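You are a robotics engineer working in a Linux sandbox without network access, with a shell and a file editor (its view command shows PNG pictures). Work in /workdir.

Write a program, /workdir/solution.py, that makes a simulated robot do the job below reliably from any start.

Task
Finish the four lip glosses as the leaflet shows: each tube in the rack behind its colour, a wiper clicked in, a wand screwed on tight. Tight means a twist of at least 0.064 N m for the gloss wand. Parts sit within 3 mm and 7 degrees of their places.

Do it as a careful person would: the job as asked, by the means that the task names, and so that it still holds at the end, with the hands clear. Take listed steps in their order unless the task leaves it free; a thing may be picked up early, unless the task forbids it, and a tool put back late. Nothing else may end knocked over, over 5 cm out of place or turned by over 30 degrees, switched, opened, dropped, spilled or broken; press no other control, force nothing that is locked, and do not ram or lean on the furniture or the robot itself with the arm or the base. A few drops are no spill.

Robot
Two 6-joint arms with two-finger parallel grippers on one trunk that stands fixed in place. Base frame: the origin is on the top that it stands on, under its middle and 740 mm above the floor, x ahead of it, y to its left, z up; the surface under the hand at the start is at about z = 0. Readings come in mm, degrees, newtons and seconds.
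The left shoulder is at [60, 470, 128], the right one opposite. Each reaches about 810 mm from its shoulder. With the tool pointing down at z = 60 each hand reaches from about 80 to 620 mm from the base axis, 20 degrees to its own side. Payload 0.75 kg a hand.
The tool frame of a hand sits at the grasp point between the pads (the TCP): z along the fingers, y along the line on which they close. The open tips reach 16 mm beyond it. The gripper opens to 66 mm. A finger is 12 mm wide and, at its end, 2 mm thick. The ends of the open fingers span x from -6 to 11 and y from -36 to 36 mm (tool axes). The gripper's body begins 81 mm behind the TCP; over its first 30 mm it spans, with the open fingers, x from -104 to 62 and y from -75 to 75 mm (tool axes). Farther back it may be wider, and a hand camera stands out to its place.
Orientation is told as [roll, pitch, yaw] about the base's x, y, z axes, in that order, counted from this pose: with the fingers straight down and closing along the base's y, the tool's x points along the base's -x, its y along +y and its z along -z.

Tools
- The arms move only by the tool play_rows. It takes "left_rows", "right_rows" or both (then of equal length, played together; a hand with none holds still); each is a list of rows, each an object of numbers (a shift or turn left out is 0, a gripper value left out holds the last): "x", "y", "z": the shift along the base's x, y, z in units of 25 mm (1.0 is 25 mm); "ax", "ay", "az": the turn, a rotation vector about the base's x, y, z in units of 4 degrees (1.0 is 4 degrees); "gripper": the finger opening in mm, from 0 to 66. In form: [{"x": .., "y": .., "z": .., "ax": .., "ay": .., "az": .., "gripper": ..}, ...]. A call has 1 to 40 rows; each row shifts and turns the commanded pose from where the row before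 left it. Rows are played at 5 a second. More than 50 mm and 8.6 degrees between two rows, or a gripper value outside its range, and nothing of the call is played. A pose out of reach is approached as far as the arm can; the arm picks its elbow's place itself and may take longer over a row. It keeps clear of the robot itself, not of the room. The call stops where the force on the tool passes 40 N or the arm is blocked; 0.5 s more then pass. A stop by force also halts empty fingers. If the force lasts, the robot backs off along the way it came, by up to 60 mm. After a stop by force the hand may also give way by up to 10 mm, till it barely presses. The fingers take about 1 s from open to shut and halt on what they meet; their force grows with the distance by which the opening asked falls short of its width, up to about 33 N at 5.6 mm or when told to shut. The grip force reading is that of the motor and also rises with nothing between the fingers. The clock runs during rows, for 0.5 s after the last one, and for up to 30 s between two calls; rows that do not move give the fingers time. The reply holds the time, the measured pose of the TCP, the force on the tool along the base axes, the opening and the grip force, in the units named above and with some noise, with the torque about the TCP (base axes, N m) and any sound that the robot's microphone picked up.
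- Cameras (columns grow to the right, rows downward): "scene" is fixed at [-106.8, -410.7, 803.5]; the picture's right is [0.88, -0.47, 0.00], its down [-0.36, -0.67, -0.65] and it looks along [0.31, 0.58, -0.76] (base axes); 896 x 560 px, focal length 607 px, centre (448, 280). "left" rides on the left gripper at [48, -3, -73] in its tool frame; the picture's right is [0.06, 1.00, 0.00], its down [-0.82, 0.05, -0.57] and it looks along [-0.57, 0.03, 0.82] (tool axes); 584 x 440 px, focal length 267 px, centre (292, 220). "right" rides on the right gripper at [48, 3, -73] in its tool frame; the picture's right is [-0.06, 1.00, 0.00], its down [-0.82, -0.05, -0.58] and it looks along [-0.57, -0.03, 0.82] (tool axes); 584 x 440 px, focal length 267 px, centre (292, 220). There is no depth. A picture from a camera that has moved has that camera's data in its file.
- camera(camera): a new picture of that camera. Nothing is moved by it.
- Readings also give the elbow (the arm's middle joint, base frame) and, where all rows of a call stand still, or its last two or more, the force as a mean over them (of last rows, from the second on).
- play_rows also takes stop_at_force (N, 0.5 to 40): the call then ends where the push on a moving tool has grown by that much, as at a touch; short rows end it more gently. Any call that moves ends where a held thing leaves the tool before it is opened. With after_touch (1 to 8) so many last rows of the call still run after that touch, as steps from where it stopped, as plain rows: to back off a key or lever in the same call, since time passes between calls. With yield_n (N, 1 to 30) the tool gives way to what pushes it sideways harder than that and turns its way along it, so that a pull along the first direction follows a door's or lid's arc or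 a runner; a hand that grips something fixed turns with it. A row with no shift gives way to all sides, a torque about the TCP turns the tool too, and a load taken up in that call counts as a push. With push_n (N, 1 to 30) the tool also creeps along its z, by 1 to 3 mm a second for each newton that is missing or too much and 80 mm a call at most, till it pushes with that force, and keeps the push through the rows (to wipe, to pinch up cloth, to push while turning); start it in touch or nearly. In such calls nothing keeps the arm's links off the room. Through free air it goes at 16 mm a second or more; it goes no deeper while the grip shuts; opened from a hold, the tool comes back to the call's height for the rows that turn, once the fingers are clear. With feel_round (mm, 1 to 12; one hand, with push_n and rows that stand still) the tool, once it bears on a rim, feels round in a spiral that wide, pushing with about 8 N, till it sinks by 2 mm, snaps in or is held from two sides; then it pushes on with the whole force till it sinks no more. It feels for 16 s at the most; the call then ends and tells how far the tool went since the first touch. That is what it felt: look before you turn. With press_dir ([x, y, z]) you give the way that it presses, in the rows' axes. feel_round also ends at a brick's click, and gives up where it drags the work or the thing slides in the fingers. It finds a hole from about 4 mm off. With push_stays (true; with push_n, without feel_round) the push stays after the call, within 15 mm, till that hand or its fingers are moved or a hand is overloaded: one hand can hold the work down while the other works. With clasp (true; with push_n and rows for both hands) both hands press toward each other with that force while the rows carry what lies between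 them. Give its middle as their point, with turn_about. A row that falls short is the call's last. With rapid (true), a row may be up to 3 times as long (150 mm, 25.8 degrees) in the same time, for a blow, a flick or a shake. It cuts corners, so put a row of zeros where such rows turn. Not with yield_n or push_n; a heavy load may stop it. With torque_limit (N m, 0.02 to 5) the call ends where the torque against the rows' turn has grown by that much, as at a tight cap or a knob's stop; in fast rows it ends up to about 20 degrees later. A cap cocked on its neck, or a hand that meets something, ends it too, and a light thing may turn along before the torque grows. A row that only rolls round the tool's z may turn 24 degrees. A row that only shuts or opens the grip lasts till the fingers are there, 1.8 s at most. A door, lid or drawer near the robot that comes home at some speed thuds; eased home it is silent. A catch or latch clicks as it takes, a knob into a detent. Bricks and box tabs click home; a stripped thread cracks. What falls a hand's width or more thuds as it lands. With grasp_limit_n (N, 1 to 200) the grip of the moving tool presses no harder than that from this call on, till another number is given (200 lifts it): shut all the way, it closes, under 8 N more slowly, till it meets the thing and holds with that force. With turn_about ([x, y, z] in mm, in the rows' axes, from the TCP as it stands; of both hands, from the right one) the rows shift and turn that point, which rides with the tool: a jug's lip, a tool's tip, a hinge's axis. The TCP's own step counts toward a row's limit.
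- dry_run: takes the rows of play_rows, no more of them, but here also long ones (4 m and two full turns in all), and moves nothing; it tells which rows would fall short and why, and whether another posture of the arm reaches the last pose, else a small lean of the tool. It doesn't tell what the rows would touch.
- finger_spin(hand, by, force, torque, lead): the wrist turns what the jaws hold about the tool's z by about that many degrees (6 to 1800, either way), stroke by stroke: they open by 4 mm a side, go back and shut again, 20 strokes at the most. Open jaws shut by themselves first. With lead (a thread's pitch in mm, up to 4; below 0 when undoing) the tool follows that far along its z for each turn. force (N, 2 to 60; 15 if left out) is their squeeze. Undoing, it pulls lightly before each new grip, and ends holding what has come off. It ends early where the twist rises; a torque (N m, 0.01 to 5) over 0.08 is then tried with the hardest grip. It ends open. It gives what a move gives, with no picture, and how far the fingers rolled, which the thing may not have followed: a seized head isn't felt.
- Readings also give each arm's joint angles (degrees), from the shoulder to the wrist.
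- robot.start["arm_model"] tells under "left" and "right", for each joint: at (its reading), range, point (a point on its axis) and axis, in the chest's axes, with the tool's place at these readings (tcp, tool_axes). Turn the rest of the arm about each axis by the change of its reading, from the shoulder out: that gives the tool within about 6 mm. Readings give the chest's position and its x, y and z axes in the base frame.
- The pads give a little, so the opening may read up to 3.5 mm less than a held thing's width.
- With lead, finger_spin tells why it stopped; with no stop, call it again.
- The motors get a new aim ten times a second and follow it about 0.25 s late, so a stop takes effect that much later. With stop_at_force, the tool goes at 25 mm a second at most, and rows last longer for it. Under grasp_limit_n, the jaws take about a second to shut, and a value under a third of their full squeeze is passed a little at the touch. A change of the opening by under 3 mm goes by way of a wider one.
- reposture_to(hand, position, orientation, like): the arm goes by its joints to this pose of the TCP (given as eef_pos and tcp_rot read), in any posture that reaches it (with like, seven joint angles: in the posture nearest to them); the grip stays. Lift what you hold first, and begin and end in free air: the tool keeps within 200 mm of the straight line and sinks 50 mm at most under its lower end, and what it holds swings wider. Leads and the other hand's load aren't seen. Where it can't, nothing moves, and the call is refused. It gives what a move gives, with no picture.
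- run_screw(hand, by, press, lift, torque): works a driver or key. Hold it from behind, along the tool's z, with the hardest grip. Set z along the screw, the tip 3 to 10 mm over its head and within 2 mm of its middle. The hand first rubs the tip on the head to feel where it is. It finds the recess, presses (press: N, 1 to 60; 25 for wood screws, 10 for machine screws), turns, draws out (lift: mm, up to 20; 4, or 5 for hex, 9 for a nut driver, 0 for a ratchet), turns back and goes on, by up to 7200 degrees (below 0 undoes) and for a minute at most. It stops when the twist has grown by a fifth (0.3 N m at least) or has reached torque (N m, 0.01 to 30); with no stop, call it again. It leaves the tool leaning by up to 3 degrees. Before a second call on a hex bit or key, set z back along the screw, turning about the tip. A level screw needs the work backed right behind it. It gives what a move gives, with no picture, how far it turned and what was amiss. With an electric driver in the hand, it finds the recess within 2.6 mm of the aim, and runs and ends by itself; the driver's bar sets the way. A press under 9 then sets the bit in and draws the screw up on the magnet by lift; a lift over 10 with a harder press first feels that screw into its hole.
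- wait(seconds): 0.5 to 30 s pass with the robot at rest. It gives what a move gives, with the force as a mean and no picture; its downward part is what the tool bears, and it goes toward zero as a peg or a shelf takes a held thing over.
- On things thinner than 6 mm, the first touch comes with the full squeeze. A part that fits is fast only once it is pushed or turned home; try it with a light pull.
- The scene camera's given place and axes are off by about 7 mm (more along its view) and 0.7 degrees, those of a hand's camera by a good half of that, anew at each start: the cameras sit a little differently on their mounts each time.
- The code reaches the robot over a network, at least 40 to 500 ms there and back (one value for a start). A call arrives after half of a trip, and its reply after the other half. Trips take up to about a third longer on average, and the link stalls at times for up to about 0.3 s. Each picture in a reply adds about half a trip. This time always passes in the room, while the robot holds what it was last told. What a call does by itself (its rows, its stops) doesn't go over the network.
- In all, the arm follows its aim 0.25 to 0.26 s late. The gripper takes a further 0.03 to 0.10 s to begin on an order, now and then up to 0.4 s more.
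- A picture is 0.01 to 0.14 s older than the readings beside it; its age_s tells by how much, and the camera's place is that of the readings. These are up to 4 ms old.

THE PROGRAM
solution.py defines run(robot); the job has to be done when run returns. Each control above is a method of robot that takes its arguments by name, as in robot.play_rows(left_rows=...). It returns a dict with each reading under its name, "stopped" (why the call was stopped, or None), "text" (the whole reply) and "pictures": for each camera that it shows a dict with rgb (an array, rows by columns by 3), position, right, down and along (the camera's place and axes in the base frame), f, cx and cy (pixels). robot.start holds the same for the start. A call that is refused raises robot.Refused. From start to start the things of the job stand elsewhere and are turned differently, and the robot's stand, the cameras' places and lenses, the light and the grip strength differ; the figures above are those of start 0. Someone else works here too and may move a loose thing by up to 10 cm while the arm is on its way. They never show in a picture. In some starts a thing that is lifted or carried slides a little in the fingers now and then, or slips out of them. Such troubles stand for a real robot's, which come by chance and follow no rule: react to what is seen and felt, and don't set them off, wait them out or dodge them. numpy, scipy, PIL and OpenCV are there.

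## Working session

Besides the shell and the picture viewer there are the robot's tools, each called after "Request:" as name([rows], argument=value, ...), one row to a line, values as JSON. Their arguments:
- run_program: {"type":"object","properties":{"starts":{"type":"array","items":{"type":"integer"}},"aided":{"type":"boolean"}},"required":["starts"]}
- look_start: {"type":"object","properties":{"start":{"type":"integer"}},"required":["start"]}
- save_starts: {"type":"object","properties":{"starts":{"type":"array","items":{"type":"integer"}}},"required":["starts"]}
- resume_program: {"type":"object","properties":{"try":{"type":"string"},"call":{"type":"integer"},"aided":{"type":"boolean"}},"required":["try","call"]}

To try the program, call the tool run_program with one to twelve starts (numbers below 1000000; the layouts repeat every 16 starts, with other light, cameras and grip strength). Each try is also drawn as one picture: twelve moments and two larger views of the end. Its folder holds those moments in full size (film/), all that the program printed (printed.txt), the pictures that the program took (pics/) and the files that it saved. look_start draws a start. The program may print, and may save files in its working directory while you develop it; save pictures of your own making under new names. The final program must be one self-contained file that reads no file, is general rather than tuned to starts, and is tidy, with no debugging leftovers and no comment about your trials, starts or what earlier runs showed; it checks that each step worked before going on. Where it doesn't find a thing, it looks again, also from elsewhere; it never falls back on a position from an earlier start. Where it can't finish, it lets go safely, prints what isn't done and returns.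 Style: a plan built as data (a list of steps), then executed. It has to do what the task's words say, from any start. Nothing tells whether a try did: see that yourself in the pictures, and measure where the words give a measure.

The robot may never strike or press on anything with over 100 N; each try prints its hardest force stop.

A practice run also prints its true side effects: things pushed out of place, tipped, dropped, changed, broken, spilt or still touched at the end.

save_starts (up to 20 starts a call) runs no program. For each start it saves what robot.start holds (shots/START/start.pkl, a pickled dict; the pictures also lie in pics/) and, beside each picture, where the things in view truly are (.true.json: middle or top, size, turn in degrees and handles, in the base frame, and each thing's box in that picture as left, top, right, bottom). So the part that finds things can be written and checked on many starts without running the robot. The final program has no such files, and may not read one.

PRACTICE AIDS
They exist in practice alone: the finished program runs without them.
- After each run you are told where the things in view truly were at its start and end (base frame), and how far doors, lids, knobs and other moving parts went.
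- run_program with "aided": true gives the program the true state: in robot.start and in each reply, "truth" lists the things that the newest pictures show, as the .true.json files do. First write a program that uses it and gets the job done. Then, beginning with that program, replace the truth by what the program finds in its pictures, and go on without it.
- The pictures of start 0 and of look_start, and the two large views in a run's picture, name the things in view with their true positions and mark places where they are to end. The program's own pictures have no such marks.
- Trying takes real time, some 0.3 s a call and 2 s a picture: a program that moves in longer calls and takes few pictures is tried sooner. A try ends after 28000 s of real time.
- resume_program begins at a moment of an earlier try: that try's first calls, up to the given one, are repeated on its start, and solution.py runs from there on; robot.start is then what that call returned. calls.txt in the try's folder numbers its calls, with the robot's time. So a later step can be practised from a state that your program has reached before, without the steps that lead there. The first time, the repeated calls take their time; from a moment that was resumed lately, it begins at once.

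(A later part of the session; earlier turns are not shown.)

```bash
cd /workdir; cat src/10_base.py src/20_arm.py src/30_view.py
```

```text
"""Assemble four lip glosses: tubes into the rack, wipers into the tubes, wands screwed on.

Lengths are in mm, angles in degrees, places in the robot's base frame.
"""
import collections
import contextlib
import copy
import itertools
import operator

import cv2
import numpy as np
from scipy.spatial.transform import Rotation

UP = np.array([0.0, 0.0, 1.0])
FINGERS_DOWN = np.diag([-1.0, 1.0, -1.0])
by_cost, by_score = operator.itemgetter(0), operator.itemgetter(-1)


class Trouble(Exception):
    """A step did not work out; the text tells what was seen or felt."""


class NoWay(Trouble):
    """A hand cannot get to a pose, and has not set out."""


# ---------------------------------------------------------------- geometry

def turn(vector):
    return Rotation.from_rotvec(np.array(vector, float), degrees=True).as_matrix()


def turn_of(matrix):
    return Rotation.from_matrix(matrix).as_rotvec(degrees=True)


def about_z(angle):
    return turn([0, 0, angle])


def norm(vector):
    return np.linalg.norm(vector, axis=-1)


def unit(vector):
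    return vector / (norm(vector)[..., None] + 1e-12)


def heading(vector):
    return np.degrees(np.arctan2(vector[1], vector[0]))


def wrap(angle, period=360.0):
    return (angle + period / 2) % period - period / 2


def angle_between(a, b):
    return np.degrees(np.arccos(np.clip(unit(a) @ unit(b), -1, 1)))


def at_height(point, z):
    return np.array([point[0], point[1], z], float)


def hand_axes(facing, lean=0.0):
    """Tool axes with the camera looking toward `facing` and the fingers leaning that way."""
    return about_z(facing) @ turn([0, -lean, 0]) @ FINGERS_DOWN


class Pose:
    """A place and a set of axes."""

    def __init__(self, place, axes=None):
        self.place = np.array(place, float)
        self.axes = np.eye(3) if axes is None else np.array(axes, float)

    def __matmul__(self, other):
        return Pose(self.outer(other.place), self.axes @ other.axes)

    @property
    def axis(self):
        return self.axes[:, 2]

    def inverse(self):
        return Pose(-self.place @ self.axes, self.axes.T)

    def outer(self, points):
        return np.asarray(points, float) @ self.axes.T + self.place

    def inner(self, points):
        return (np.asarray(points, float) - self.place) @ self.axes

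    def shifted(self, shift):
        return Pose(self.place + shift, self.axes)

    def spun(self, angle):
        return Pose(self.place, self.axes @ about_z(angle))

    def nudged(self, change):
        return Pose(self.place + change[:3], turn(change[3:]) @ self.axes)

    def change_to(self, other):
        return np.r_[other.place - self.place, turn_of(other.axes @ self.axes.T)]


def stack(poses):
    """Many poses as one, for the kinematics."""
    return Pose([pose.place for pose in poses], [pose.axes for pose in poses])


def ring(radius, *heights):
    angles = np.linspace(0, 2 * np.pi, 32, endpoint=False)
    return np.array([[radius * np.cos(a), radius * np.sin(a), z] for z in heights for a in angles])


def box(xs, ys, zs):
    return np.array(list(itertools.product(xs, ys, zs)), float)


def block(xs, ys, zs, rounded=False):
    """A box, or the upright cylinder within it: the pose of its middle, its half sizes, and which it is."""
    spans = np.array([xs, ys, zs], float)
    return Pose(spans.mean(1)), np.ptp(spans, axis=1) / 2, rounded


def rod(radius, zs, x=0.0, y=0.0):
    return block((x - radius, x + radius), (y - radius, y + radius), zs, True)


def placed(blocks, pose):
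    return [(pose @ middle, half, rounded) for middle, half, rounded in blocks]


class Solids:
    """Blocks that stand in the way of a hand or of a line of sight."""

    def __init__(self, blocks):
        poses, halves, rounded = zip(*blocks)
        self.halves, self.rounded = np.array(halves, np.float32).T, np.array(rounded)
        self.axes = np.array([pose.axes for pose in poses], np.float32).transpose(1, 2, 0).reshape(3, -1)
        self.origins = np.array([pose.inverse().place for pose in poses], np.float32).T

    def inner(self, points):
        flat = np.asarray(points, np.float32).reshape(-1, 3) @ self.axes
        return flat.reshape(np.shape(points)[:-1] + self.origins.shape) + self.origins

    def distance(self, points):
        """From each point to the nearest block; below zero inside one."""
        spans = np.abs(self.inner(points))
        spans[..., 0, self.rounded] = np.hypot(spans[..., 0, self.rounded], spans[..., 1, self.rounded])
        spans[..., 1, self.rounded] = 0
        beyond = spans - self.halves
        return (np.sqrt((np.maximum(beyond, 0) ** 2).sum(-2)) + np.minimum(beyond.max(-2), 0)).min(-1)

    def hide(self, eye, points):
        """Whether a block lies between the eye and each point, by more than a graze."""
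        start = self.inner(eye)
        way = self.inner(points + 3 * unit(eye - points)) - start + 1e-4
        first, second = (-self.halves - start) / way, (self.halves - start) / way
        enters, leaves = np.minimum(first, second).max(-2), np.maximum(first, second).min(-2)
        return ((enters < leaves) & (enters < 1) & (leaves > 0)).any(-1)
# ---------------------------------------------------------------- arms

JOINTS = [0, 1, 3, 4, 5, 6]
LINKS = np.array([[0, 0, 0], [59.5, 0, 300], [0, 0, 200], [0, 0, 100], [0, 0, 104.8], [0, 0, 95]])
LAG = np.array([0.26, 0.48, 0.38, 0.12, 0.05, 0.18])      # by which a joint trails its command
MOUNTS = {"left": Pose([48, -2.87, -73], turn([-28.11, -26.48, 83.59])),
          "right": Pose([48, 2.87, -73], turn([-26.86, -28.55, 90.17]))}
OFFSET, SAG, BASE, LENS = slice(0, 6), slice(6, 8), slice(8, 10), slice(10, 16)
SPREAD = np.array([3, 3, 3, 3, 3, 3, 0.25, 0.25, 0.5, 0.5, 4, 4, 4, 0.4, 0.4, 0.4])
OPEN = 66.0
STRETCHED, FOLDED = 24.0, 158.0      # the least and the most bend of the elbow at which the arm is used


def eased(steps):
    """Shares of a way, in at least so many steps, that start and end gently."""
    t = np.linspace(0, 1, int(np.nan_to_num(steps) * 1.3) + 3)[1:]
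    return (t + t * t * (3 - 2 * t)) / 2


class Chain:
    """The kinematics of one arm: waist, shoulder, elbow, and a wrist whose three axes meet in a point."""

    def __init__(self, model, chest):
        self.shoulder = np.array(model["point"][1]) + chest
        self.limits = np.array(model["range"])[JOINTS] + [4, -4]
        self.limits[3:5] = [-150, 150], [15, self.limits[4, 1]]      # well clear of a flip of the wrist
        self.limits[2, 1] = min(self.limits[2, 1], FOLDED)
        self.sense = np.sign(model["axis"][0][2])
        self.axes = np.array([[0, 0, self.sense], [0, 1, 0]])[[0, 1, 1, 0, 1, 0]]
        self.cross = np.cross(np.eye(3), self.axes[:, None])

    def forward(self, q):
        """Tool place, tool axes, joint points and joint axes, for one posture or a stack of them."""
        angles = np.radians(q)[..., None, None]
        turns = np.eye(3) + np.sin(angles) * self.cross + (1 - np.cos(angles)) * (self.cross @ self.cross)
        frame = np.broadcast_to(np.eye(3), turns.shape[:-3] + (3, 3))
        place, points, axes = self.shoulder + frame @ np.zeros(3), [], []
        for j in range(6):
            points.append(place)
            axes.append(frame @ self.axes[j])
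            frame = frame @ turns[..., j, :, :]
            place = place + frame @ LINKS[j]
        return place, frame, np.stack(points, -2), np.stack(axes, -2)

    def pose(self, q):
        return Pose(*self.forward(q)[:2])

    def inverse(self, place, axes):
        """The elbow-up joint angles for a tool pose or a stack of them; not numbers where it is too far."""
        reach = place - axes @ LINKS[4:].sum(0) - self.shoulder
        upper, fore = norm(LINKS[1]), norm(LINKS[2] + LINKS[3])
        crank, waist = np.arctan2(LINKS[1, 0], LINKS[1, 2]), np.arctan2(reach[..., 1], reach[..., 0])
        cosine = (norm(reach) ** 2 - upper ** 2 - fore ** 2) / (2 * upper * fore)
        bend = np.arccos(np.where(np.abs(cosine) < 1, cosine, np.nan))
        rise = np.arctan2(norm(reach[..., :2]), reach[..., 2]) - np.arctan2(np.sin(bend), upper / fore + cosine)
        forearm = Rotation.from_euler("ZY", np.stack([waist, np.nan_to_num(rise + bend)], -1)).as_matrix()
        rest = np.swapaxes(forearm, -1, -2) @ axes
        twist, roll = np.arctan2(rest[..., 1, 2], rest[..., 0, 2]), np.arctan2(rest[..., 2, 1], -rest[..., 2, 0])
        angles = [waist, rise - crank, bend + crank, twist, np.arccos(np.clip(rest[..., 2, 2], -1, 1)), roll]
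        return np.degrees(np.stack(angles, -1)) * self.axes.sum(1)

    def allows(self, q):
        return np.all((q > self.limits[:, 0]) & (q < self.limits[:, 1]), -1) & (q[..., 2] > STRETCHED)

    def aim(self, q):
        """The pose to command for a posture: the soft joints hang below their command under the arm's weight."""
        place, _, points, axes = self.forward(q)
        elbow, wrist, tool = ((axes * np.cross(point - points, UP)).sum(1) for point in (points[2], points[4], place))
        droop = np.array([0, 1.02 * elbow[1] + 0.58 * wrist[1], 0.77 * wrist[2], 0.9 * tool[3], 0.9 * tool[4], 0])
        return self.pose(q + droop / 400)

    def jacobian(self, q, point):
        """How a point that rides on the tool shifts and turns with each joint."""
        place, frame, points, axes = self.forward(q)
        shifts = np.radians(np.cross(axes, place + frame @ np.array(point, float) - points))
        return np.vstack([shifts.T, axes.T])


class Arm:
    """One arm: where it truly is, given its readings and the calibration, and how to move it."""

    def __init__(self, robot, name):
        self.robot, self.name = robot, name
        self.side = 1 if name == "left" else -1
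        self.chain = Chain(robot.start["arm_model"][name], np.array(robot.start["chest position"]).round())
        self.shoulder = self.chain.shoulder
        self.errors = np.zeros(len(SPREAD))
        self.lead = np.zeros(6)
        self.mat_colours = []
        self.snaps = 0
        self.load = None      # the part in the fingers, with its pose in the tool's axes
        self.read(robot.start)
        self.picture_bias = self.tool_in(robot.start["pictures"][name]).place - self.reading.place

    def read(self, reply):
        angles = Rotation.from_euler("xyz", reply[self.name + "_tcp_rot"], degrees=True)
        self.reading = Pose(reply[self.name + "_eef_pos"], angles.as_matrix() @ FINGERS_DOWN)
        self.q = self.chain.inverse(self.reading.place, self.reading.axes)
        self.width = reply[self.name + "_width"]

    def hear(self, reply):
        self.snaps += "snap" in str(reply.get("heard"))
        return reply

    def tool_in(self, picture):
        axes = Rotation.from_matrix(np.array([picture["right"], picture["down"], picture["along"]]).T)
        return Pose(picture["position"], axes.as_matrix()) @ MOUNTS[self.name].inverse()

    def look(self):
        picture = self.hear(self.robot.camera(camera=self.name))["pictures"][self.name]
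        tool = self.tool_in(picture)
        return View(self, self.chain.inverse(tool.place - self.picture_bias, tool.axes), picture)

    def joint_errors(self, q, errors):
        """What the joints truly have beyond their readings: fixed offsets and a sag under weight."""
        points = self.chain.forward(q)[2]
        outward = unit((points[..., 4, :] - points[..., 1, :]) * [1, 1, 0])[..., None, :]
        levers = ((points[..., 5:6, :] - points[..., 1:3, :]) * outward).sum(-1) / 400
        sag = np.zeros(np.shape(q))
        sag[..., 1:3] = errors[SAG] * levers
        return errors[OFFSET] + sag

    def tool_at(self, q, errors):
        place, axes = self.chain.forward(q + self.joint_errors(q, errors))[:2]
        return place + np.r_[errors[BASE], 0], axes

    def mount(self, errors=None):
        return MOUNTS[self.name].nudged((self.errors if errors is None else errors)[LENS])

    def pose(self, q=None):
        return Pose(*self.tool_at(self.q if q is None else q, self.errors))

    def joints_for(self, goal):
        """The readings at which the tool is truly at the goal, or at each of a stack of goals."""
        q = self.chain.inverse(goal.place - np.r_[self.errors[BASE], 0], goal.axes)
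        return q - self.joint_errors(q - self.errors[OFFSET], self.errors)

    def call(self, rows, **options):
        reply = self.hear(self.robot.play_rows(**{self.name + "_rows": rows}, **options))
        self.read(reply)
        return reply["stopped"]

    def play(self, path, width=None, touching=False, **options):
        """Lead the joints along a path of readings, each commanded ahead by its lag. Tells why it stopped.

        What a move falls short by is made up in the next one, unless the tool may be touching something.
        """
        if not np.isfinite(path).all():
            raise Trouble(f"the {self.name} arm does not reach that far")
        start, last, lead = self.q, self.q, self.lead
        command, rows = self.chain.aim(start + lead), []
        for q in path:
            lead = np.where(np.abs(q - last) > 0.02, np.sign(q - last) * LAG, np.clip(lead, -0.6 * LAG, 0.6 * LAG))
            target = self.chain.aim(q + lead)
            change = command.change_to(target)
            pieces = int(max(norm(change[:3]) / 48, norm(change[3:]) / 8.4)) + 1
            row = dict(zip(("x", "y", "z", "ax", "ay", "az"), (change / [25, 25, 25, 4, 4, 4] / pieces).tolist()))
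            if width is not None:
                row["gripper"] = float(width)
            rows += [row] * pieces
            command, last = target, q
        rows.append({"x": 0.0})
        for i in range(0, len(rows), 40):
            stopped = self.call(rows[i:i + 40], **options)
            if stopped:
                self.lead = np.zeros(6)
                return stopped
        moved = ((self.q - start) * np.sign(lead) > 0.3) & (np.abs(lead) == LAG)
        trailing = last + lead - self.q
        self.lead = trailing if touching else np.where(moved, lead, np.clip(trailing, -LAG, LAG))
        return None

    def follow(self, path, width=None, touching=False):
        stopped = self.play(path, width, touching)
        if stopped:
            raise Trouble(f"the {self.name} arm was stopped: {stopped}")

    def line(self, q, goal, step=30.0):
        """A path that takes the tool straight from a posture to the goal."""
        start = self.pose(q)
        change = start.change_to(goal)
        shares = eased(max(norm(change[:3]) / step, norm(change[3:]) / 6))
        return np.array([self.joints_for(start.nudged(share * change)) for share in shares])

    def sweep(self, q, end):
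        """A path on which all joints turn evenly from one posture to another."""
        apart = self.pose(q).change_to(self.pose(end))
        return q + np.outer(eased(max(norm(apart[:3]) / 40, np.abs(end - q).max() / 7)), end - q)

    def go(self, goal, step=30.0, width=None):
        self.follow(self.line(self.q, goal, step), width)

    def miss(self, goal, point):
        pose = self.pose()
        return np.r_[goal.outer(point) - pose.outer(point), pose.change_to(goal)[3:]]

    def settle(self, goal, point, across=0.7, height=1.0, angle=1.5, tries=8):
        """Work a point of the tool onto its goal, by the readings."""
        tolerance = np.array([across, height, angle])
        for _ in range(tries):
            step, miss = self.joints_for(goal) - self.q, self.miss(goal, point)
            if np.all([norm(miss[:2]), abs(miss[2]), norm(miss[3:])] < tolerance):
                break
            if norm(miss[:3]) < 2.5 and norm(miss[3:]) < angle:
                step = self.trim(miss, point, np.repeat(tolerance, [2, 1, 3]))
            self.follow(self.q + np.outer(eased(norm(miss[:3]) / 8), step))

    def trim(self, miss, point, tolerance):
        """The joint step for a last small miss: few joints, and none turned back without need."""
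        jacobian = self.chain.jacobian(self.q + self.errors[OFFSET], point) / tolerance[:, None]
        wanted, best = miss / tolerance, (np.inf, None)
        for used in list(itertools.product((False, True), repeat=6))[1:]:
            used, step = np.array(used), np.zeros(6)
            step[used] = np.linalg.lstsq(jacobian[:, used], wanted, rcond=None)[0]
            scatter = (0.03 + 0.06 * np.abs(np.sign(step) * LAG - self.lead)) * used
            cost = norm(jacobian @ step - wanted) ** 2 + ((jacobian * scatter) ** 2).sum()
            if cost < best[0]:
                best = (cost, step)
        return best[1]

    def grip(self, width, squeeze=200):
        self.call([{"gripper": float(width)}, {"x": 0.0}], grasp_limit_n=squeeze)
        return self.width
# ---------------------------------------------------------------- pictures

MAT = np.array([116, 130, 116], np.float32)      # pictures are balanced to give the mat this colour


def light(rgb):
    return rgb[..., 1]


def dark(rgb):
    return -rgb[..., 1]


def green(rgb):
    return rgb[..., 1] - (rgb[..., 0] + rgb[..., 2]) / 2


def not_green(rgb):
    return -green(rgb)


def copper(rgb):
    return rgb[..., 0] - rgb[..., 2] + np.maximum(rgb[..., 1] - 200, 0)


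def vivid(rgb):
    return np.maximum(rgb[..., 0], rgb[..., 2]) - rgb[..., 1]


def any_colour(rgb):
    """Every change of colour counts as an edge."""
    return rgb


def share(channel, rgb):
    """A colour channel as a share of the brightness, so that shade does not change it."""
    return channel(rgb) / (rgb.max(-1) + 15)


def finger(width, side, back):
    """Corners of a finger in tool axes, from its tip to `back` mm behind it."""
    tip = np.array([[8.3, -0.17, 16.07], [-1.38, -0.17, 16.07], [8.3, 1.91, 16.07], [-1.38, 1.91, 16.07]])
    taper = np.array([[0.202, 0.1, -1], [-0.359, 0.1, -1], [0.202, 0.434, -1], [-0.359, 0.434, -1]])
    return (np.vstack([tip, tip + back * taper]) + [0, width / 2, 0]) * [1, side, 1]


class View:
    """A picture of a hand's camera, with the joint readings at which it was taken."""

    def __init__(self, arm, q, picture):
        self.arm, self.q, self.width = arm, q, arm.width
        self.focal, self.middle = picture["f"], np.array([picture["cx"], picture["cy"]]) - 0.5
        rgb = picture["rgb"].astype(np.float32)
        few = rgb[::4, ::4].reshape(-1, 3)
        mat = few[(share(green, few) > 0.035) & (light(few) > 60)]
        if len(mat) > 500:
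            arm.mat_colours.append(np.median(mat, 0))
        glare = np.clip((rgb.min(-1, keepdims=True) - 215) / 40, 0, 1)
        self.rgb = rgb * (MAT / np.median(arm.mat_colours or [MAT], 0)).astype(np.float32) * (1 - glare) + 255 * glare
        self.errors = None
        self.aim()

    def aim(self):
        """Bring the camera's pose, and what the fingers hide, up to date with the calibration."""
        if self.errors is self.arm.errors:
            return
        self.errors, self.tool = self.arm.errors, self.arm.pose(self.q)
        self.camera = self.tool @ self.arm.mount()
        self.hidden = np.zeros(self.rgb.shape[:2], np.uint8)
        for side in (1, -1):
            knuckle = box((-45, 19), side * (self.width / 2 + np.array([8, 90])), (-30, -45))
            for solid in (finger(self.width, side, 66), knuckle):
                self.hidden |= self.silhouette(self.tool.outer(solid))
        self.hidden = cv2.dilate(self.hidden, np.ones((7, 7)))

    def pixels(self, points):
        seen = self.camera.inner(points)
        return seen[..., :2] / np.maximum(seen[..., 2:], 5) * self.focal + self.middle

    def rays(self, pixels):
        slopes = (np.asarray(pixels, float) - self.middle) / self.focal
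        return unit(np.concatenate([slopes, np.ones_like(slopes[..., :1])], -1) @ self.camera.axes.T)

    def hit(self, pixels, z):
        """Where the rays through these pixels meet the level z."""
        rays = self.rays(pixels)
        return self.camera.place + rays * (z - self.camera.place[2]) / np.minimum(rays[..., 2:], -0.05)

    def sample(self, pixels, image=None):
        image = self.rgb if image is None else image
        grid = np.reshape(pixels, (-1, np.shape(pixels)[-2], 2)).astype(np.float32)
        values = cv2.remap(image, grid, None, cv2.INTER_LINEAR, borderMode=cv2.BORDER_REPLICATE)
        return values.reshape(np.shape(pixels)[:-1] + image.shape[2:])

    def shows(self, pixels, margin=3, fingers=True):
        inside = np.all((pixels > margin) & (pixels < np.array(self.rgb.shape[1::-1]) - 1 - margin), -1)
        return inside & (self.sample(pixels, self.hidden) == 0) if fingers else inside

    def silhouette(self, points):
        hull = cv2.convexHull(np.clip(self.pixels(points) * 16, -1e5, 1e5).round().astype(np.int32))
        return cv2.fillConvexPoly(np.zeros(self.rgb.shape[:2], np.uint8), hull, 1, shift=4)

    def outline(self, points):
        """Points round the outline of a convex solid, and the outward directions there in the picture."""
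        pixels = self.pixels(points)
        first = cv2.convexHull(pixels.astype(np.float32), returnPoints=False)[:, 0]
        second = np.roll(first, -1)
        sides = pixels[second] - pixels[first]
        ends = np.r_[0, np.cumsum(norm(sides))]
        marks = np.linspace(0, ends[-1], int(np.clip(ends[-1] / 2.5, 16, 120)), endpoint=False)
        side, part = np.divmod(np.interp(marks, ends, np.arange(len(ends))), 1)
        side = side.astype(int) % len(first)
        along = points[first][side] + part[:, None] * (points[second] - points[first])[side]
        return along, unit(sides[side]) @ [[0, -1], [1, 0]]

    def edges(self, pixels, normals, channel, reach):
        """Seek, along each normal, the step by which the channel falls outward. Gives offsets and sizes."""
        offsets = np.arange(-reach - 1.5, reach + 1.6, 0.5)
        lines = pixels[:, None] + normals[:, None] * offsets[:, None]
        beside = (normals @ [[0, 0.8], [-0.8, 0]])[:, None]
        profile = channel(self.sample(lines - beside) + self.sample(lines) + self.sample(lines + beside)) / 3
        fall = profile[:, :-2] - profile[:, 2:]
        fall = cv2.GaussianBlur(fall, (5, 1), 1.0)
        if fall.ndim == 3:
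            fall = norm(fall) / 2
        before, here, after = fall[:, :-2], fall[:, 1:-1], fall[:, 2:]
        peaks = here * (here >= before) * (here >= after) * np.exp(-(offsets[2:-2] / (1.2 * reach)) ** 2)
        best = np.arange(len(pixels)), peaks.argmax(1)
        bend = np.minimum(before - 2 * here + after, -1e-6)[best]
        offset = offsets[2:-2][best[1]] + 0.25 * np.clip((before - after)[best] / bend, -2, 2)
        return offset, np.where(peaks[best] > 0, here[best], 0)

    def trace(self, shape, pose, reach, screens=None, fingers=True):
        """Match a shape's outlines with edges: its points, their edges' pixels, normals and strengths, a count."""
        pieces = []
        for solid, channel in shape:
            thick = np.ptp(solid[:, 2]) > 0
            if thick or unit(self.camera.place - pose.place) @ pose.axis > 0.2:
                points, normals = self.outline(pose.outer(solid))
                pieces.append((points, self.pixels(points), normals, channel, thick))
        found, count = [np.zeros((0, 8))], 0
        for points, pixels, normals, channel, thick in pieces:
            shown = self.shows(pixels, fingers=fingers)
            if screens:
                shown &= ~screens.hide(self.camera.place, points)
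            for _, rim, outward, _, covers in pieces:
                if thick and covers and rim is not pixels:
                    shown &= ((pixels[:, None] - rim) * outward).sum(-1).max(1) > 1
            offset, size = self.edges(pixels, normals, channel, reach)
            good = shown & (size > 1.5)
            found.append(np.c_[pose.inner(points), pixels + normals * offset[:, None], normals, size][good])
            count += shown.sum()
        found = np.vstack(found)
        return found[:, :3], found[:, 3:5], found[:, 5:7], np.minimum(found[:, 7] / 7, 1), count


def fit(views, shape, guess, spread, reaches=(6, 4, 2.5, 2), screens=None, fingers=True):
    """Fit a shape's pose to pictures. `spread` tells how far it may shift and turn in its own axes.

    Gives the pose and the share of the outline that lies on edges.
    """
    spread, change, pose = np.array(spread, float), np.zeros(6), guess
    for reach in reaches:
        traces = [view.trace(shape, pose, reach, screens, fingers) for view in views]
        strengths = np.concatenate([trace[3] for trace in traces])
        for _ in range(3):
            misses, slopes = [], []
            for view, (points, pixels, normals, _, _) in zip(views, traces):
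                seen = view.camera.inner(pose.outer(points))
                across = (normals * seen[:, :2]).sum(1) / seen[:, 2]
                push = np.c_[normals, -across] * view.focal / seen[:, 2:] @ view.camera.axes.T @ guess.axes
                lever = points @ pose.axes.T @ guess.axes
                slopes.append(np.c_[push, np.radians(np.cross(lever, push))] * spread)
                misses.append(((pixels - view.middle) * normals).sum(1) - across * view.focal)
            misses, slopes = np.concatenate(misses), np.vstack(slopes)
            weighted = slopes.T * strengths / (1 + (misses * 3 / reach) ** 2)
            change += np.linalg.solve(weighted @ slopes + np.eye(6), weighted @ misses - change)
            pose = guess @ Pose((change * spread)[:3], turn((change * spread)[3:]))
    return pose, strengths @ np.exp(-misses ** 2 / 1.5) / max(sum(trace[4] for trace in traces), 12)
```

```bash
cd /workdir; cat src/40_calibration.py src/45_things.py src/50_find.py
```

```text
# ---------------------------------------------------------------- calibration

class Calibration:
    """Learns each arm's joint offsets and camera mount from what the cameras see of things at rest.

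    A sighting ties points of a body to pixels. A body keeps one placement (x, y, turn) for as long
    as nothing touches it and the sightings agree; the fingertips are points of the tool itself.
    """

    def __init__(self, arms):
        self.arms = arms
        self.postures = {arm: [] for arm in arms}
        self.rows = {arm: np.zeros((0, 10)) for arm in arms}
        self.placements = np.zeros((0, 3))
        self.resting = {}
        self.cost = 0.0

    def record(self, view, placement, points, pixels, normals, sigma):
        self.postures[view.arm].append(view.q)
        labels = np.tile([len(self.postures[view.arm]) - 1, placement, view.focal / sigma], (len(points), 1))
        rows = np.c_[labels, points, (pixels - view.middle) / view.focal, normals]
        self.rows[view.arm] = np.vstack([self.rows[view.arm], rows])

    def see_fingers(self, views):
        """Sight the fingers' straight edges in the mean of some pictures: they tell how the camera sits."""
        view = copy.copy(views[-1])
        view.rgb = np.mean([each.rgb for each in views], 0)
        shape = [(finger(view.width, side, 22), dark) for side in (1, -1)]
        points, normals = map(np.vstack, zip(*(view.outline(view.tool.outer(solid)) for solid, _ in shape)))
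        shifts = box(*[np.arange(-14, 14.1, 1.5)] * 2, np.arange(-18, 18.1, 3)) @ view.tool.axes.T
        pixels = view.pixels(points + shifts[:, None])
        inside, outside = (np.minimum(light(view.sample(pixels + step * normals)), 90) for step in (-3, 3))
        guess = view.tool.shifted(shifts[(outside - inside).sum(1).argmax()])
        pose, score = fit([view], shape, guess, [6, 6, 6, 0.4, 0.4, 0.4], (6, 4, 3, 2), fingers=False)
        points, pixels, normals, _, _ = view.trace(shape, pose, 2, fingers=False)
        good = (points[:, 2] > -5) & (norm(view.pixels(pose.outer(points)) - pixels) < 0.8)
        if score < 0.55:
            raise Trouble(f"the {view.arm.name} camera does not show its fingers clearly")
        self.record(view, -1, points[good], pixels[good], normals[good], 0.6)
        self.solve()

    def see(self, view, body, pose, points, pixels, sigma=0.3):
        """Sight points of a body. It gets a new placement unless they agree with the one it has."""
        points, pixels = np.repeat(points, 2, 0), np.repeat(pixels, 2, 0)
        normals = np.tile(np.eye(2), (len(points) // 2, 1))
        before = [arm.errors for arm in self.arms], self.placements, self.rows[view.arm], self.cost
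        if body in self.resting:
            self.record(view, self.resting[body], points, pixels, normals, sigma)
            if self.solve() < before[3] + 20 + 2.5 * len(points):
                return self.pose_of(body)
            errors, self.placements, self.rows[view.arm], _ = before
            for arm, old in zip(self.arms, errors):
                arm.errors = old
        self.record(view, self.place(body, pose), points, pixels, normals, sigma)
        self.solve()
        return self.pose_of(body)

    def see_outline(self, views, thing, screens):
        """Sight a thing's outline in all pictures that show it well."""
        placement = self.place(thing.kind, thing.pose)
        for view in views:
            view.aim()
            pose, score = fit([view], thing.kind.shape, thing.pose, [4, 4, 3, 0.7, 0.7, 1], (8, 5, 3, 2), screens)
            points, pixels, normals, _, count = view.trace(thing.kind.shape, pose, 2, screens)
            good = np.flatnonzero(norm(view.pixels(pose.outer(points)) - pixels) < 1)[::2]
            if score > 0.6 and count > 30 and norm(view.camera.place - pose.place) < 520:
                self.record(view, placement, points[good], pixels[good], normals[good], 1.0)
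        self.solve()

    def place(self, body, pose):
        self.resting[body] = len(self.placements)
        self.placements = np.vstack([self.placements, [*pose.place[:2], heading(pose.axes[:, 0])]])
        return self.resting[body]

    def pose_of(self, body):
        x, y, angle = self.placements[self.resting[body]]
        return Pose([x, y, 0], about_z(angle))

    def touched(self):
        self.resting = {}

    def misses(self, arm, errors, placements):
        rows = self.rows[arm]
        posture, placement = rows[:, :2].astype(int).T
        weight, points, slopes, normals = rows[:, 2], rows[:, 3:6], rows[:, 6:8], rows[:, 8:]
        x, y, angle = np.vstack([placements, np.zeros(3)])[placement].T
        flat = (points[:, 0] + 1j * points[:, 1]) * np.exp(1j * np.radians(angle))
        place, axes = arm.tool_at(np.array(self.postures[arm]), errors)
        outer = np.c_[flat.real + x, flat.imag + y, points[:, 2]] - place[posture]
        seen = arm.mount(errors).inner(np.where(placement[:, None] < 0, points, (outer[:, None] @ axes[posture])[:, 0]))
        return ((seen[:, :2] / seen[:, 2:] - slopes) * normals).sum(1) * weight

    def solve(self):
        """Gauss-Newton over both arms' errors and all placements. Gives the cost that is left."""
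        count = len(SPREAD)
        first = count * len(self.arms)
        for _ in range(10):
            prior = np.r_[np.tile(SPREAD, len(self.arms)) ** -2.0, np.full(self.placements.size, 1e-6)]
            offsets = np.r_[np.concatenate([arm.errors for arm in self.arms]), np.zeros(self.placements.size)]
            matrix, pull, self.cost = np.diag(prior), -prior * offsets, prior @ offsets ** 2
            for i, arm in enumerate(self.arms):
                if not len(self.rows[arm]):
                    continue
                misses = self.misses(arm, arm.errors, self.placements)
                slopes = np.zeros((len(misses), len(prior)))
                for j, step in enumerate(np.eye(count) * 1e-3):
                    slopes[:, i * count + j] = (self.misses(arm, arm.errors + step, self.placements) - misses) * 1e3
                placement = self.rows[arm][:, 1].astype(int)
                resting = np.flatnonzero(placement >= 0)
                for j, step in enumerate(np.eye(3) * 1e-3):
                    slope = (self.misses(arm, arm.errors, self.placements + step) - misses) * 1e3
                    slopes[resting, first + 3 * placement[resting] + j] = slope[resting]
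                softness = np.sqrt(1 + misses ** 2 / 4)
                matrix, pull = matrix + slopes.T / softness @ slopes, pull - slopes.T / softness @ misses
                self.cost += 8 * (softness - 1).sum()
            step = np.linalg.solve(matrix, pull)
            for i, arm in enumerate(self.arms):
                arm.errors = arm.errors + step[i * count:(i + 1) * count]
            self.placements = self.placements + step[first:].reshape(-1, 3)
            if step @ pull < 0.05:
                break
        return self.cost
# ---------------------------------------------------------------- the things of the job

COLOURS = {"pink": (1, 0.68, 0.84), "orange": (1, 0.6, 0.33), "red": (1, 0.25, 0.3), "purple": (0.83, 0.43, 1)}
TUBE_HUES = {"pink": -19, "orange": 12, "red": -1, "purple": -77}
WORK_RADIUS = 580.0
RACK_TOP = 27.0
RACK_BODY = (-103.7, 103.7), (-30.75, 30.75), (0, RACK_TOP)
DOTS = box((-78, -26, 26, 78), (-18.2,), (RACK_TOP,))
DOT = ring(7.8, 0)
POCKETS = DOTS + [0, 27, 0]
NESTS, PEGS, HOLES = (box((-81, -27, 27, 81), (y,), (z,)) for y, z in ((45, 64), (-55, 27), (-20, 91)))
TRAY_FLOOR = block((-120, 120), (-120, 120), (-30, 5))
TRAY_SHAPE = [(box((-120, 120), (-120, 120), (0, 7)), not_green)]


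class Kind:
    """What a kind of thing looks like and what room it takes. A part's origin is the middle of its top."""

    def __init__(self, name, shape, blocks, **facts):
        self.name, self.shape, self.blocks = name, shape, blocks
        self.__dict__.update(facts)


class Thing:
    def __init__(self, kind, pose, colour=None):
        self.kind, self.pose, self.colour = kind, pose, colour
        self.stray = False      # not simply in a slot of its tray
        self.fast = False       # clicked in or screwed tight

    def blocks(self):
        return placed(self.kind.blocks, self.pose)

    def heart(self):
        return self.pose.outer([0, 0, -self.kind.heart])

    def tip(self):
        return self.pose.outer([0, 0, -self.kind.length])

    def landmarks(self):
        """Points that a good picture of a part shows."""
        return self.pose.outer(ring(self.kind.width / 3, *np.linspace(0, -0.5 * self.kind.length, 3))[::8])

    def balls(self):
        """Balls (x, y, z, radius) that stand for a part's bulk."""
        balls = []
        for middle, half, _ in self.blocks():
            radius = min(half)
            sides = [np.linspace(-spare, spare, int(2 * spare / max(radius, 3)) + 2) for spare in half - radius]
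            points = np.unique(box(*sides), axis=0)
            points = points[norm(points[:, :2]) < half[0] - radius + 0.5]
            balls.append(np.c_[middle.outer(points), np.full(len(points), radius)])
        return np.vstack(balls)


RACK = Kind("rack", [(solid, any_colour) for solid in [*DOTS[:, None] + DOT, box(*RACK_BODY)]], [block(*RACK_BODY)])
TUBE_TRAY = Kind("tube tray", TRAY_SHAPE,
                 [TRAY_FLOOR, block((-104, 104), (28, 62), (0, 11.7)), block((-100, 100), (-62, -48), (0, 14.7))]
                 + [rod(2.5, (14, 22), x, y) for x, y, _ in PEGS])
WAND_TRAY = Kind("wand tray", TRAY_SHAPE,
                 [TRAY_FLOOR, block((-108, 108), (-37, -3), (50, 55))]
                 + [block((x - 2, x + 2), (-37, -3), (0, 50)) for x in (-106, 106)])
LEAFLET = Kind("leaflet", [], placed([block((-5, 60), (-215, 215), (0, 295))], Pose([0, 0, 0], turn([0, 24, 0]))))

# heart: depth of the piece that stands out in pictures; core: points that show its colour;
# sure: share of its outline that a true match shows; lying: its tilt and its top's height when on its side;
# depths: where the pads can take it; pad: which point of them does; squeeze: in N; spins: the grasps round its axis;
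# top: its height in the rack; entry: the depths by which it is let into its seat; capture: how far off it goes in;
# beyond: by how much its seat looks farther from the camera than it is.
TUBE = Kind("tube",
            [(ring(8, 0), light), (ring(5.35, 0), dark), (box((-8.3, 8.3), (-8.3, 8.3), (-17.5, -55)), vivid)],
            [block((-11, 11), (-11, 11), (-59, -12)), rod(8, (-12, 0))],
            length=59, width=22, heart=36, core=ring(3, -24, -32, -40, -48)[::8], sure=0.4, lying=(90, 11),
            depths=(23, 40), pad=(3, 0, 11), squeeze=200, spins=range(0, 360, 90),
            top=64, entry=(4, 11, 18, 23), capture=1.4, beyond=0.6)
WIPER = Kind("wiper",
             [(ring(7.47, 0, -3), any_colour), (np.vstack([ring(5.65, -3, -9.5), ring(4.3, -12)]), any_colour),
              (ring(5.5, 0), dark)],
             [rod(7.4, (-3, 0)), rod(5, (-12, -3))],
             length=12, width=14.8, heart=2, core=ring(3, -2, -5, -8)[::4], sure=0.55, lying=(76, 8),
             depths=(1.5, 7), pad=(3.5, 0, 13.2), squeeze=18, spins=range(0, 360, 15),
             top=68.5, entry=(3, 5.5, 8), capture=1.5, beyond=-0.6)
WAND = Kind("wand",
            [(ring(11.3, -1.3, -36), any_colour), (ring(1.8, -37, -78), any_colour)],
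            [rod(11.3, (-36, 0)), rod(2, (-78, -36))],
            length=78, width=22.6, heart=18, core=ring(3, -6, -14, -22, -30)[::8], sure=0.55, lying=(90, 11.3),
            depths=(19, 30, 48), pad=(3, 0, 11), squeeze=200, spins=range(0, 360, 15),
            top=96, entry=(5, 14, 30, 44, 51), capture=2.2, beyond=0.3)
STEM = 3.6
SLOTS = {TUBE: (TUBE_TRAY, NESTS), WIPER: (TUBE_TRAY, PEGS), WAND: (WAND_TRAY, HOLES)}
# ---------------------------------------------------------------- finding things

CELL = 4.0
GRID = box(np.arange(20, 620, CELL), np.arange(-600, 600, CELL), (0,)).reshape(150, 300, 3)


def dot_colour(view, middle):
    """The name of the colour that a picture shows round a point, or None."""
    rgb = np.median(view.sample(view.pixels(middle + DOT / 2)), 0)
    gaps = norm(np.array(list(COLOURS.values())) - rgb / (rgb.max() + 1e-6))
    return list(COLOURS)[gaps.argmin()] if gaps.min() < 0.3 and share(vivid, rgb) > 0.085 else None


def find_dots(view):
    """The coloured dots that a picture shows on the level of the rack's top: colour and pixel of each."""
    image, dots = share(vivid, cv2.GaussianBlur(view.rgb, (0, 0), 0.8)), []
    masks = [(image > level).astype(np.uint8) for level in (0.22, 0.14, 0.09)]      # bright light bleaches them
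    contours = [each for mask in masks for each in cv2.findContours(mask, cv2.RETR_LIST, cv2.CHAIN_APPROX_NONE)[0]]
    for contour in contours:
        pixels = contour[:, 0].astype(float)
        if len(pixels) < 14 or any(norm(pixel - pixels.mean(0)) < 8 for _, pixel in dots):
            continue
        points = view.hit(pixels, RACK_TOP)
        radii = norm(points - points.mean(0))
        if not 5.5 < radii.mean() < 11 or radii.std() > 0.16 * radii.mean():
            continue
        if norm(points.mean(0)) > WORK_RADIUS or view.shows(pixels, 1).mean() < 0.85:
            continue
        pose, score = fit([view], [(DOT, any_colour)], Pose(points.mean(0)), [2, 2, 15, 0, 0, 0], (3, 2))
        if score > 0.55 and dot_colour(view, pose.place):
            dots.append((dot_colour(view, pose.place), view.pixels(pose.place)))
    return dots


def lay_flat(model, points):
    """The pose on the table that takes the model's points to these, and the worst gap that is left."""
    a, b = ((each - each.mean(0))[:, :2] @ [1, 1j] for each in (model, points))
    axes = about_z(np.degrees(np.angle(np.vdot(a, b))))
    pose = Pose(at_height(points.mean(0) - axes @ model.mean(0), 0), axes)
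    return pose, norm(pose.outer(model) - points).max()


def find_rack(view, order=None):
    """The rack's pose, its colours in order, and the dots that it was found by. None if it is not seen.

    Until the order is known, all four dots must show, and the pockets' side is told by the rack's body.
    """
    dots = find_dots(view)
    for count in (4, 3, 2) if order else (4,):
        best = None
        for chosen in itertools.combinations(dots, count):
            names, pixels = [name for name, _ in chosen], np.array([pixel for _, pixel in chosen])
            if len(set(names)) < count:
                continue
            points = view.hit(pixels, RACK_TOP)
            along = np.argsort(norm(points - points[norm(points - points[0]).argmax()]))
            for colours in [order] if order else [[names[i] for i in way] for way in (along, along[::-1])]:
                model = DOTS[[colours.index(name) for name in names]]
                pose, gap = lay_flat(model, points)
                body = view.pixels(pose.outer(box(np.linspace(-100, 100, 21), (-28, 0, 26), (RACK_TOP,))))
                bare = share(green, view.sample(body))[view.shows(body)] > 0.05
                if gap < 3 + 0.07 * np.ptp(model[:, 0]) and len(bare) and bare.mean() < 0.4:
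                    if best is None or bare.mean() + gap / 50 < best[0]:
                        best = bare.mean() + gap / 50, pose, colours, model, pixels
        if best:
            return best[1:]
    return None


def marks(view, kind):
    """How much each pixel looks like a thing of this kind."""
    rgb = view.rgb
    if kind is WIPER:
        rims = cv2.morphologyEx(rgb.min(-1), cv2.MORPH_TOPHAT, np.ones((9, 9)))
        return np.clip((rims - 20) / 20, 0, 2.5)
    if kind is TUBE:
        return np.clip(share(vivid, rgb) * 12 - 2, 0, 1)
    if kind is WAND:
        return np.clip(share(copper, rgb) * 12 - 1.6, 0, 1)
    if kind is LEAFLET:
        return 1.0 * (light(rgb) > 115) * (np.abs(share(green, rgb)) < 0.045) - (share(green, rgb) > 0.06)
    return np.clip(share(not_green, rgb) / 0.06, -1, 1)


def level_maps(views, kind, levels, known=(), ground=None):
    """How much each cell of the grid looks like a thing of this kind, at each level, by all pictures.

    What the known blocks cover in a picture is left out, and so is all that lies off the ground's cells.
    """
    total, count = 0.0, 0.7
    for view in views:
        free = np.pad(1 - view.hidden[7:-7, 7:-7], 7).astype(np.float32)
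        for middle, half, _ in known:
            free *= 1 - view.silhouette(middle.outer(box(*np.outer(half + 1.5, [-1, 1]))))
        if ground is not None:
            pixels = np.indices(free.shape[::-1]).T
            free *= view.sample((view.hit(pixels, 0) - GRID[0, 0])[..., 1::-1] / CELL, ground)
        image = cv2.GaussianBlur(np.dstack([marks(view, kind).astype(np.float32) * free, free]), (0, 0), 3)
        steep = unit(GRID - view.camera.place)[..., 2] < -0.5
        seen = view.sample(np.array([view.pixels(GRID + [0, 0, z]) for z in levels]), image)
        total, count = total + steep * seen[..., 0], count + steep * seen[..., 1]
    return total / count


def find_patch(evidence, half, headings):
    """The pose of the rectangle whose rim best parts the evidence from its lack, and how well it does."""
    around = box(*[np.arange(-60, 61) * CELL] * 2, (0,)).reshape(121, 121, 3)
    best = (None, -np.inf)
    for angle in headings:
        beyond = (np.abs(around @ about_z(angle))[..., :2] - half).max(-1)
        kernel = np.clip(-beyond / CELL, -1, 1) * (np.abs(beyond) < 24)
        agreement = cv2.filter2D(evidence, -1, kernel / np.abs(kernel).sum(), borderType=cv2.BORDER_CONSTANT)
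        if agreement.max() > best[1]:
            best = Pose(GRID.reshape(-1, 3)[agreement.argmax()], about_z(angle)), agreement.max()
    return best


def find_leaflet(views):
    """The leaflet's pose: the middle of its foot, with x pointing the way that it leans."""
    pose, score = find_patch(level_maps(views, LEAFLET, [2])[0], (40, 210), np.arange(-30, 31, 1.5))
    if score < 0.3:
        raise Trouble("the leaflet is not in the pictures")
    return pose @ Pose([-40, 0, 0])


def find_trays(views):
    """The poses of the two trays, but for quarter turns."""
    evidence, poses = level_maps(views, TUBE_TRAY, [5])[0], []
    for _ in range(2):
        pose, score = find_patch(evidence, (120, 120), range(0, 90, 3))
        if score < 0.45:
            raise Trouble("a tray is not in the pictures")
        evidence[np.abs(pose.inner(GRID)).max(-1) < 120] = -0.5
        poses.append(fit(best_views(views, pose.place), TRAY_SHAPE, pose, [6, 6, 0, 0, 0, 3], (8, 5, 3))[0])
    return poses


def find_bare_spots(views):
    """Points round which the mat is bare."""
    evidence = cv2.blur(level_maps(views, TUBE_TRAY, [0])[0], (21, 21))
    return GRID[::10, ::10][evidence[::10, ::10] < -0.5]


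def best_views(views, point, count=5):
    """The pictures that show a point largest."""
    showing = [view for view in views if view.shows(view.pixels(point + ring(8, 0)), 5).mean() > 0.8]
    return sorted(showing, key=lambda view: norm(view.camera.place - point))[:count]


def blobs(views, kind, known):
    """Points over the mat or a tray at which many pictures show something like this kind of part."""
    ground = cv2.medianBlur((np.abs(level_maps(views, TUBE_TRAY, [3])[0]) > 0.5).astype(np.uint8), 3)
    ground = cv2.morphologyEx(ground, cv2.MORPH_CLOSE, np.ones((21, 21)))
    levels = np.arange(8, 98, 6) if kind is not WIPER else np.r_[7:38:5, 57:73:5]
    votes = level_maps(views, kind, levels, known, ground) * ground
    points = GRID + np.multiply.outer(levels, UP)[:, None, None]
    points, votes = points[votes > 0.2], votes[votes > 0.2]
    free = (Solids(known).distance(points) > 1) & (norm(points) < WORK_RADIUS)
    points, votes, found = points[free], votes[free], []
    while len(points) and len(found) < 6:
        gaps = norm(points - points[votes.argmax()])
        found.append(np.average(points[gaps < 16], 0, np.maximum(votes[gaps < 16] - 0.8 * votes.max(), 0)))
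        points, votes = points[gaps > 24], votes[gaps > 24]
    return found


def inner_colours(views, part):
    return np.vstack([view.sample(view.pixels(part.pose.outer(part.kind.core))) for view in views])


def tint_agrees(views, part):
    """How well the colours within a part's outline suit its kind, from 0 to 1."""
    rgb = inner_colours(views, part)
    if part.kind is WIPER:
        suits = np.abs(share(green, rgb)) < 0.045
    else:
        suits = (share(vivid if part.kind is TUBE else copper, rgb) > 0.14) | (rgb.min(-1) > 190)
    return min(1, 1.6 * suits.mean())


def tube_hue(views, tube):
    rgb = inner_colours(views, tube)
    r, g, b = np.median(rgb[share(vivid, rgb) >= np.percentile(share(vivid, rgb), 60)], 0)
    return np.degrees(np.arctan2(0.87 * (g - b), r - (g + b) / 2))


def near_guesses(pose, slack):
    return [pose.shifted(shift) for shift in box(*[(-slack, 0, slack)] * 2, (0,))]


def match(views, kind, guesses, spread, screens, reaches=(8, 5, 3, 2)):
    """Fit a part from each of some guesses. Gives the best, and how well its edges agree."""
    if not views:
        return Thing(kind, guesses[0]), 0.0
    pose, score = max((fit(views, kind.shape, guess, spread, reaches, screens) for guess in guesses), key=by_score)
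    return Thing(kind, pose), score


def recognise(views, kind, guess, spread, screens, reaches):
    """Fit a part that may not be there at all: its colour has to agree as well."""
    part, score = match(views, kind, [guess], spread, screens, reaches)
    return part, score and score * tint_agrees(views, part)


def match_slot(views, kind, pose, screens):
    return recognise(best_views(views, pose.place), kind, pose, [2.5, 2.5, 1, 0, 0, 0], screens, (6, 4, 2))


def lying_axes(kind):
    return [about_z(angle) @ turn([0, kind.lying[0], 0]) for angle in range(0, 360, 30)]


def match_stray(views, kind, heart, screens):
    """Fit a part of which only the place is known, standing or lying any way, as long as something bears it."""
    views = best_views(views, heart)
    attitudes = lying_axes(kind) + [about_z(angle) for angle in ((0, 30, 60) if kind is TUBE else (0,))]
    spread = [4, 4, 4, 12, 12, 12 if kind is TUBE else 0]

    def attempt(guess, count, reaches):
        part, score = recognise(views[:count], kind, guess, spread, screens, reaches)
        balls = part.balls()
        gaps = screens.distance(balls[:, :3]) - balls[:, 3]
        floating, sunk = gaps.min() - 3, -gaps[balls[:, 3] == balls[0, 3]].min() - 2.5
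        score /= 1 + (max(floating, 0) / 8) ** 2 + (max(sunk, 0) / 5) ** 2
        return part, score * (0.85 if part.pose.axis[2] < -0.5 else 1)

    def shaken(part):
        """Poses round a fit, which may have caught on the wrong edges: slid, swung, or end for end."""
        middle = Pose(part.heart())
        slides = [np.eye(3)[i] * size * step for i, size in enumerate((kind.width, kind.width, kind.length / 2))
                  for step in (-0.36, -0.17, 0.17, 0.36)]
        return ([part.pose @ Pose(slide) for slide in slides]
                + [middle.spun(angle) @ middle.inverse() @ part.pose for angle in (-10, -4, 4, 10, 180)])

    rough = [attempt(Pose(heart + kind.heart * axes[:, 2], axes), 4, (7, 4)) for axes in attitudes + [FINGERS_DOWN]]
    guesses, best = [part.pose for part, _ in sorted(rough, key=by_score)[-5:]], (None, -1)
    while (found := max((attempt(guess, 5, (5, 3, 2)) for guess in guesses), key=by_score))[1] > best[1] + 0.01:
        best, guesses = found, shaken(found[0]) if found[1] > 0.1 else [found[0].pose]
    return best
```

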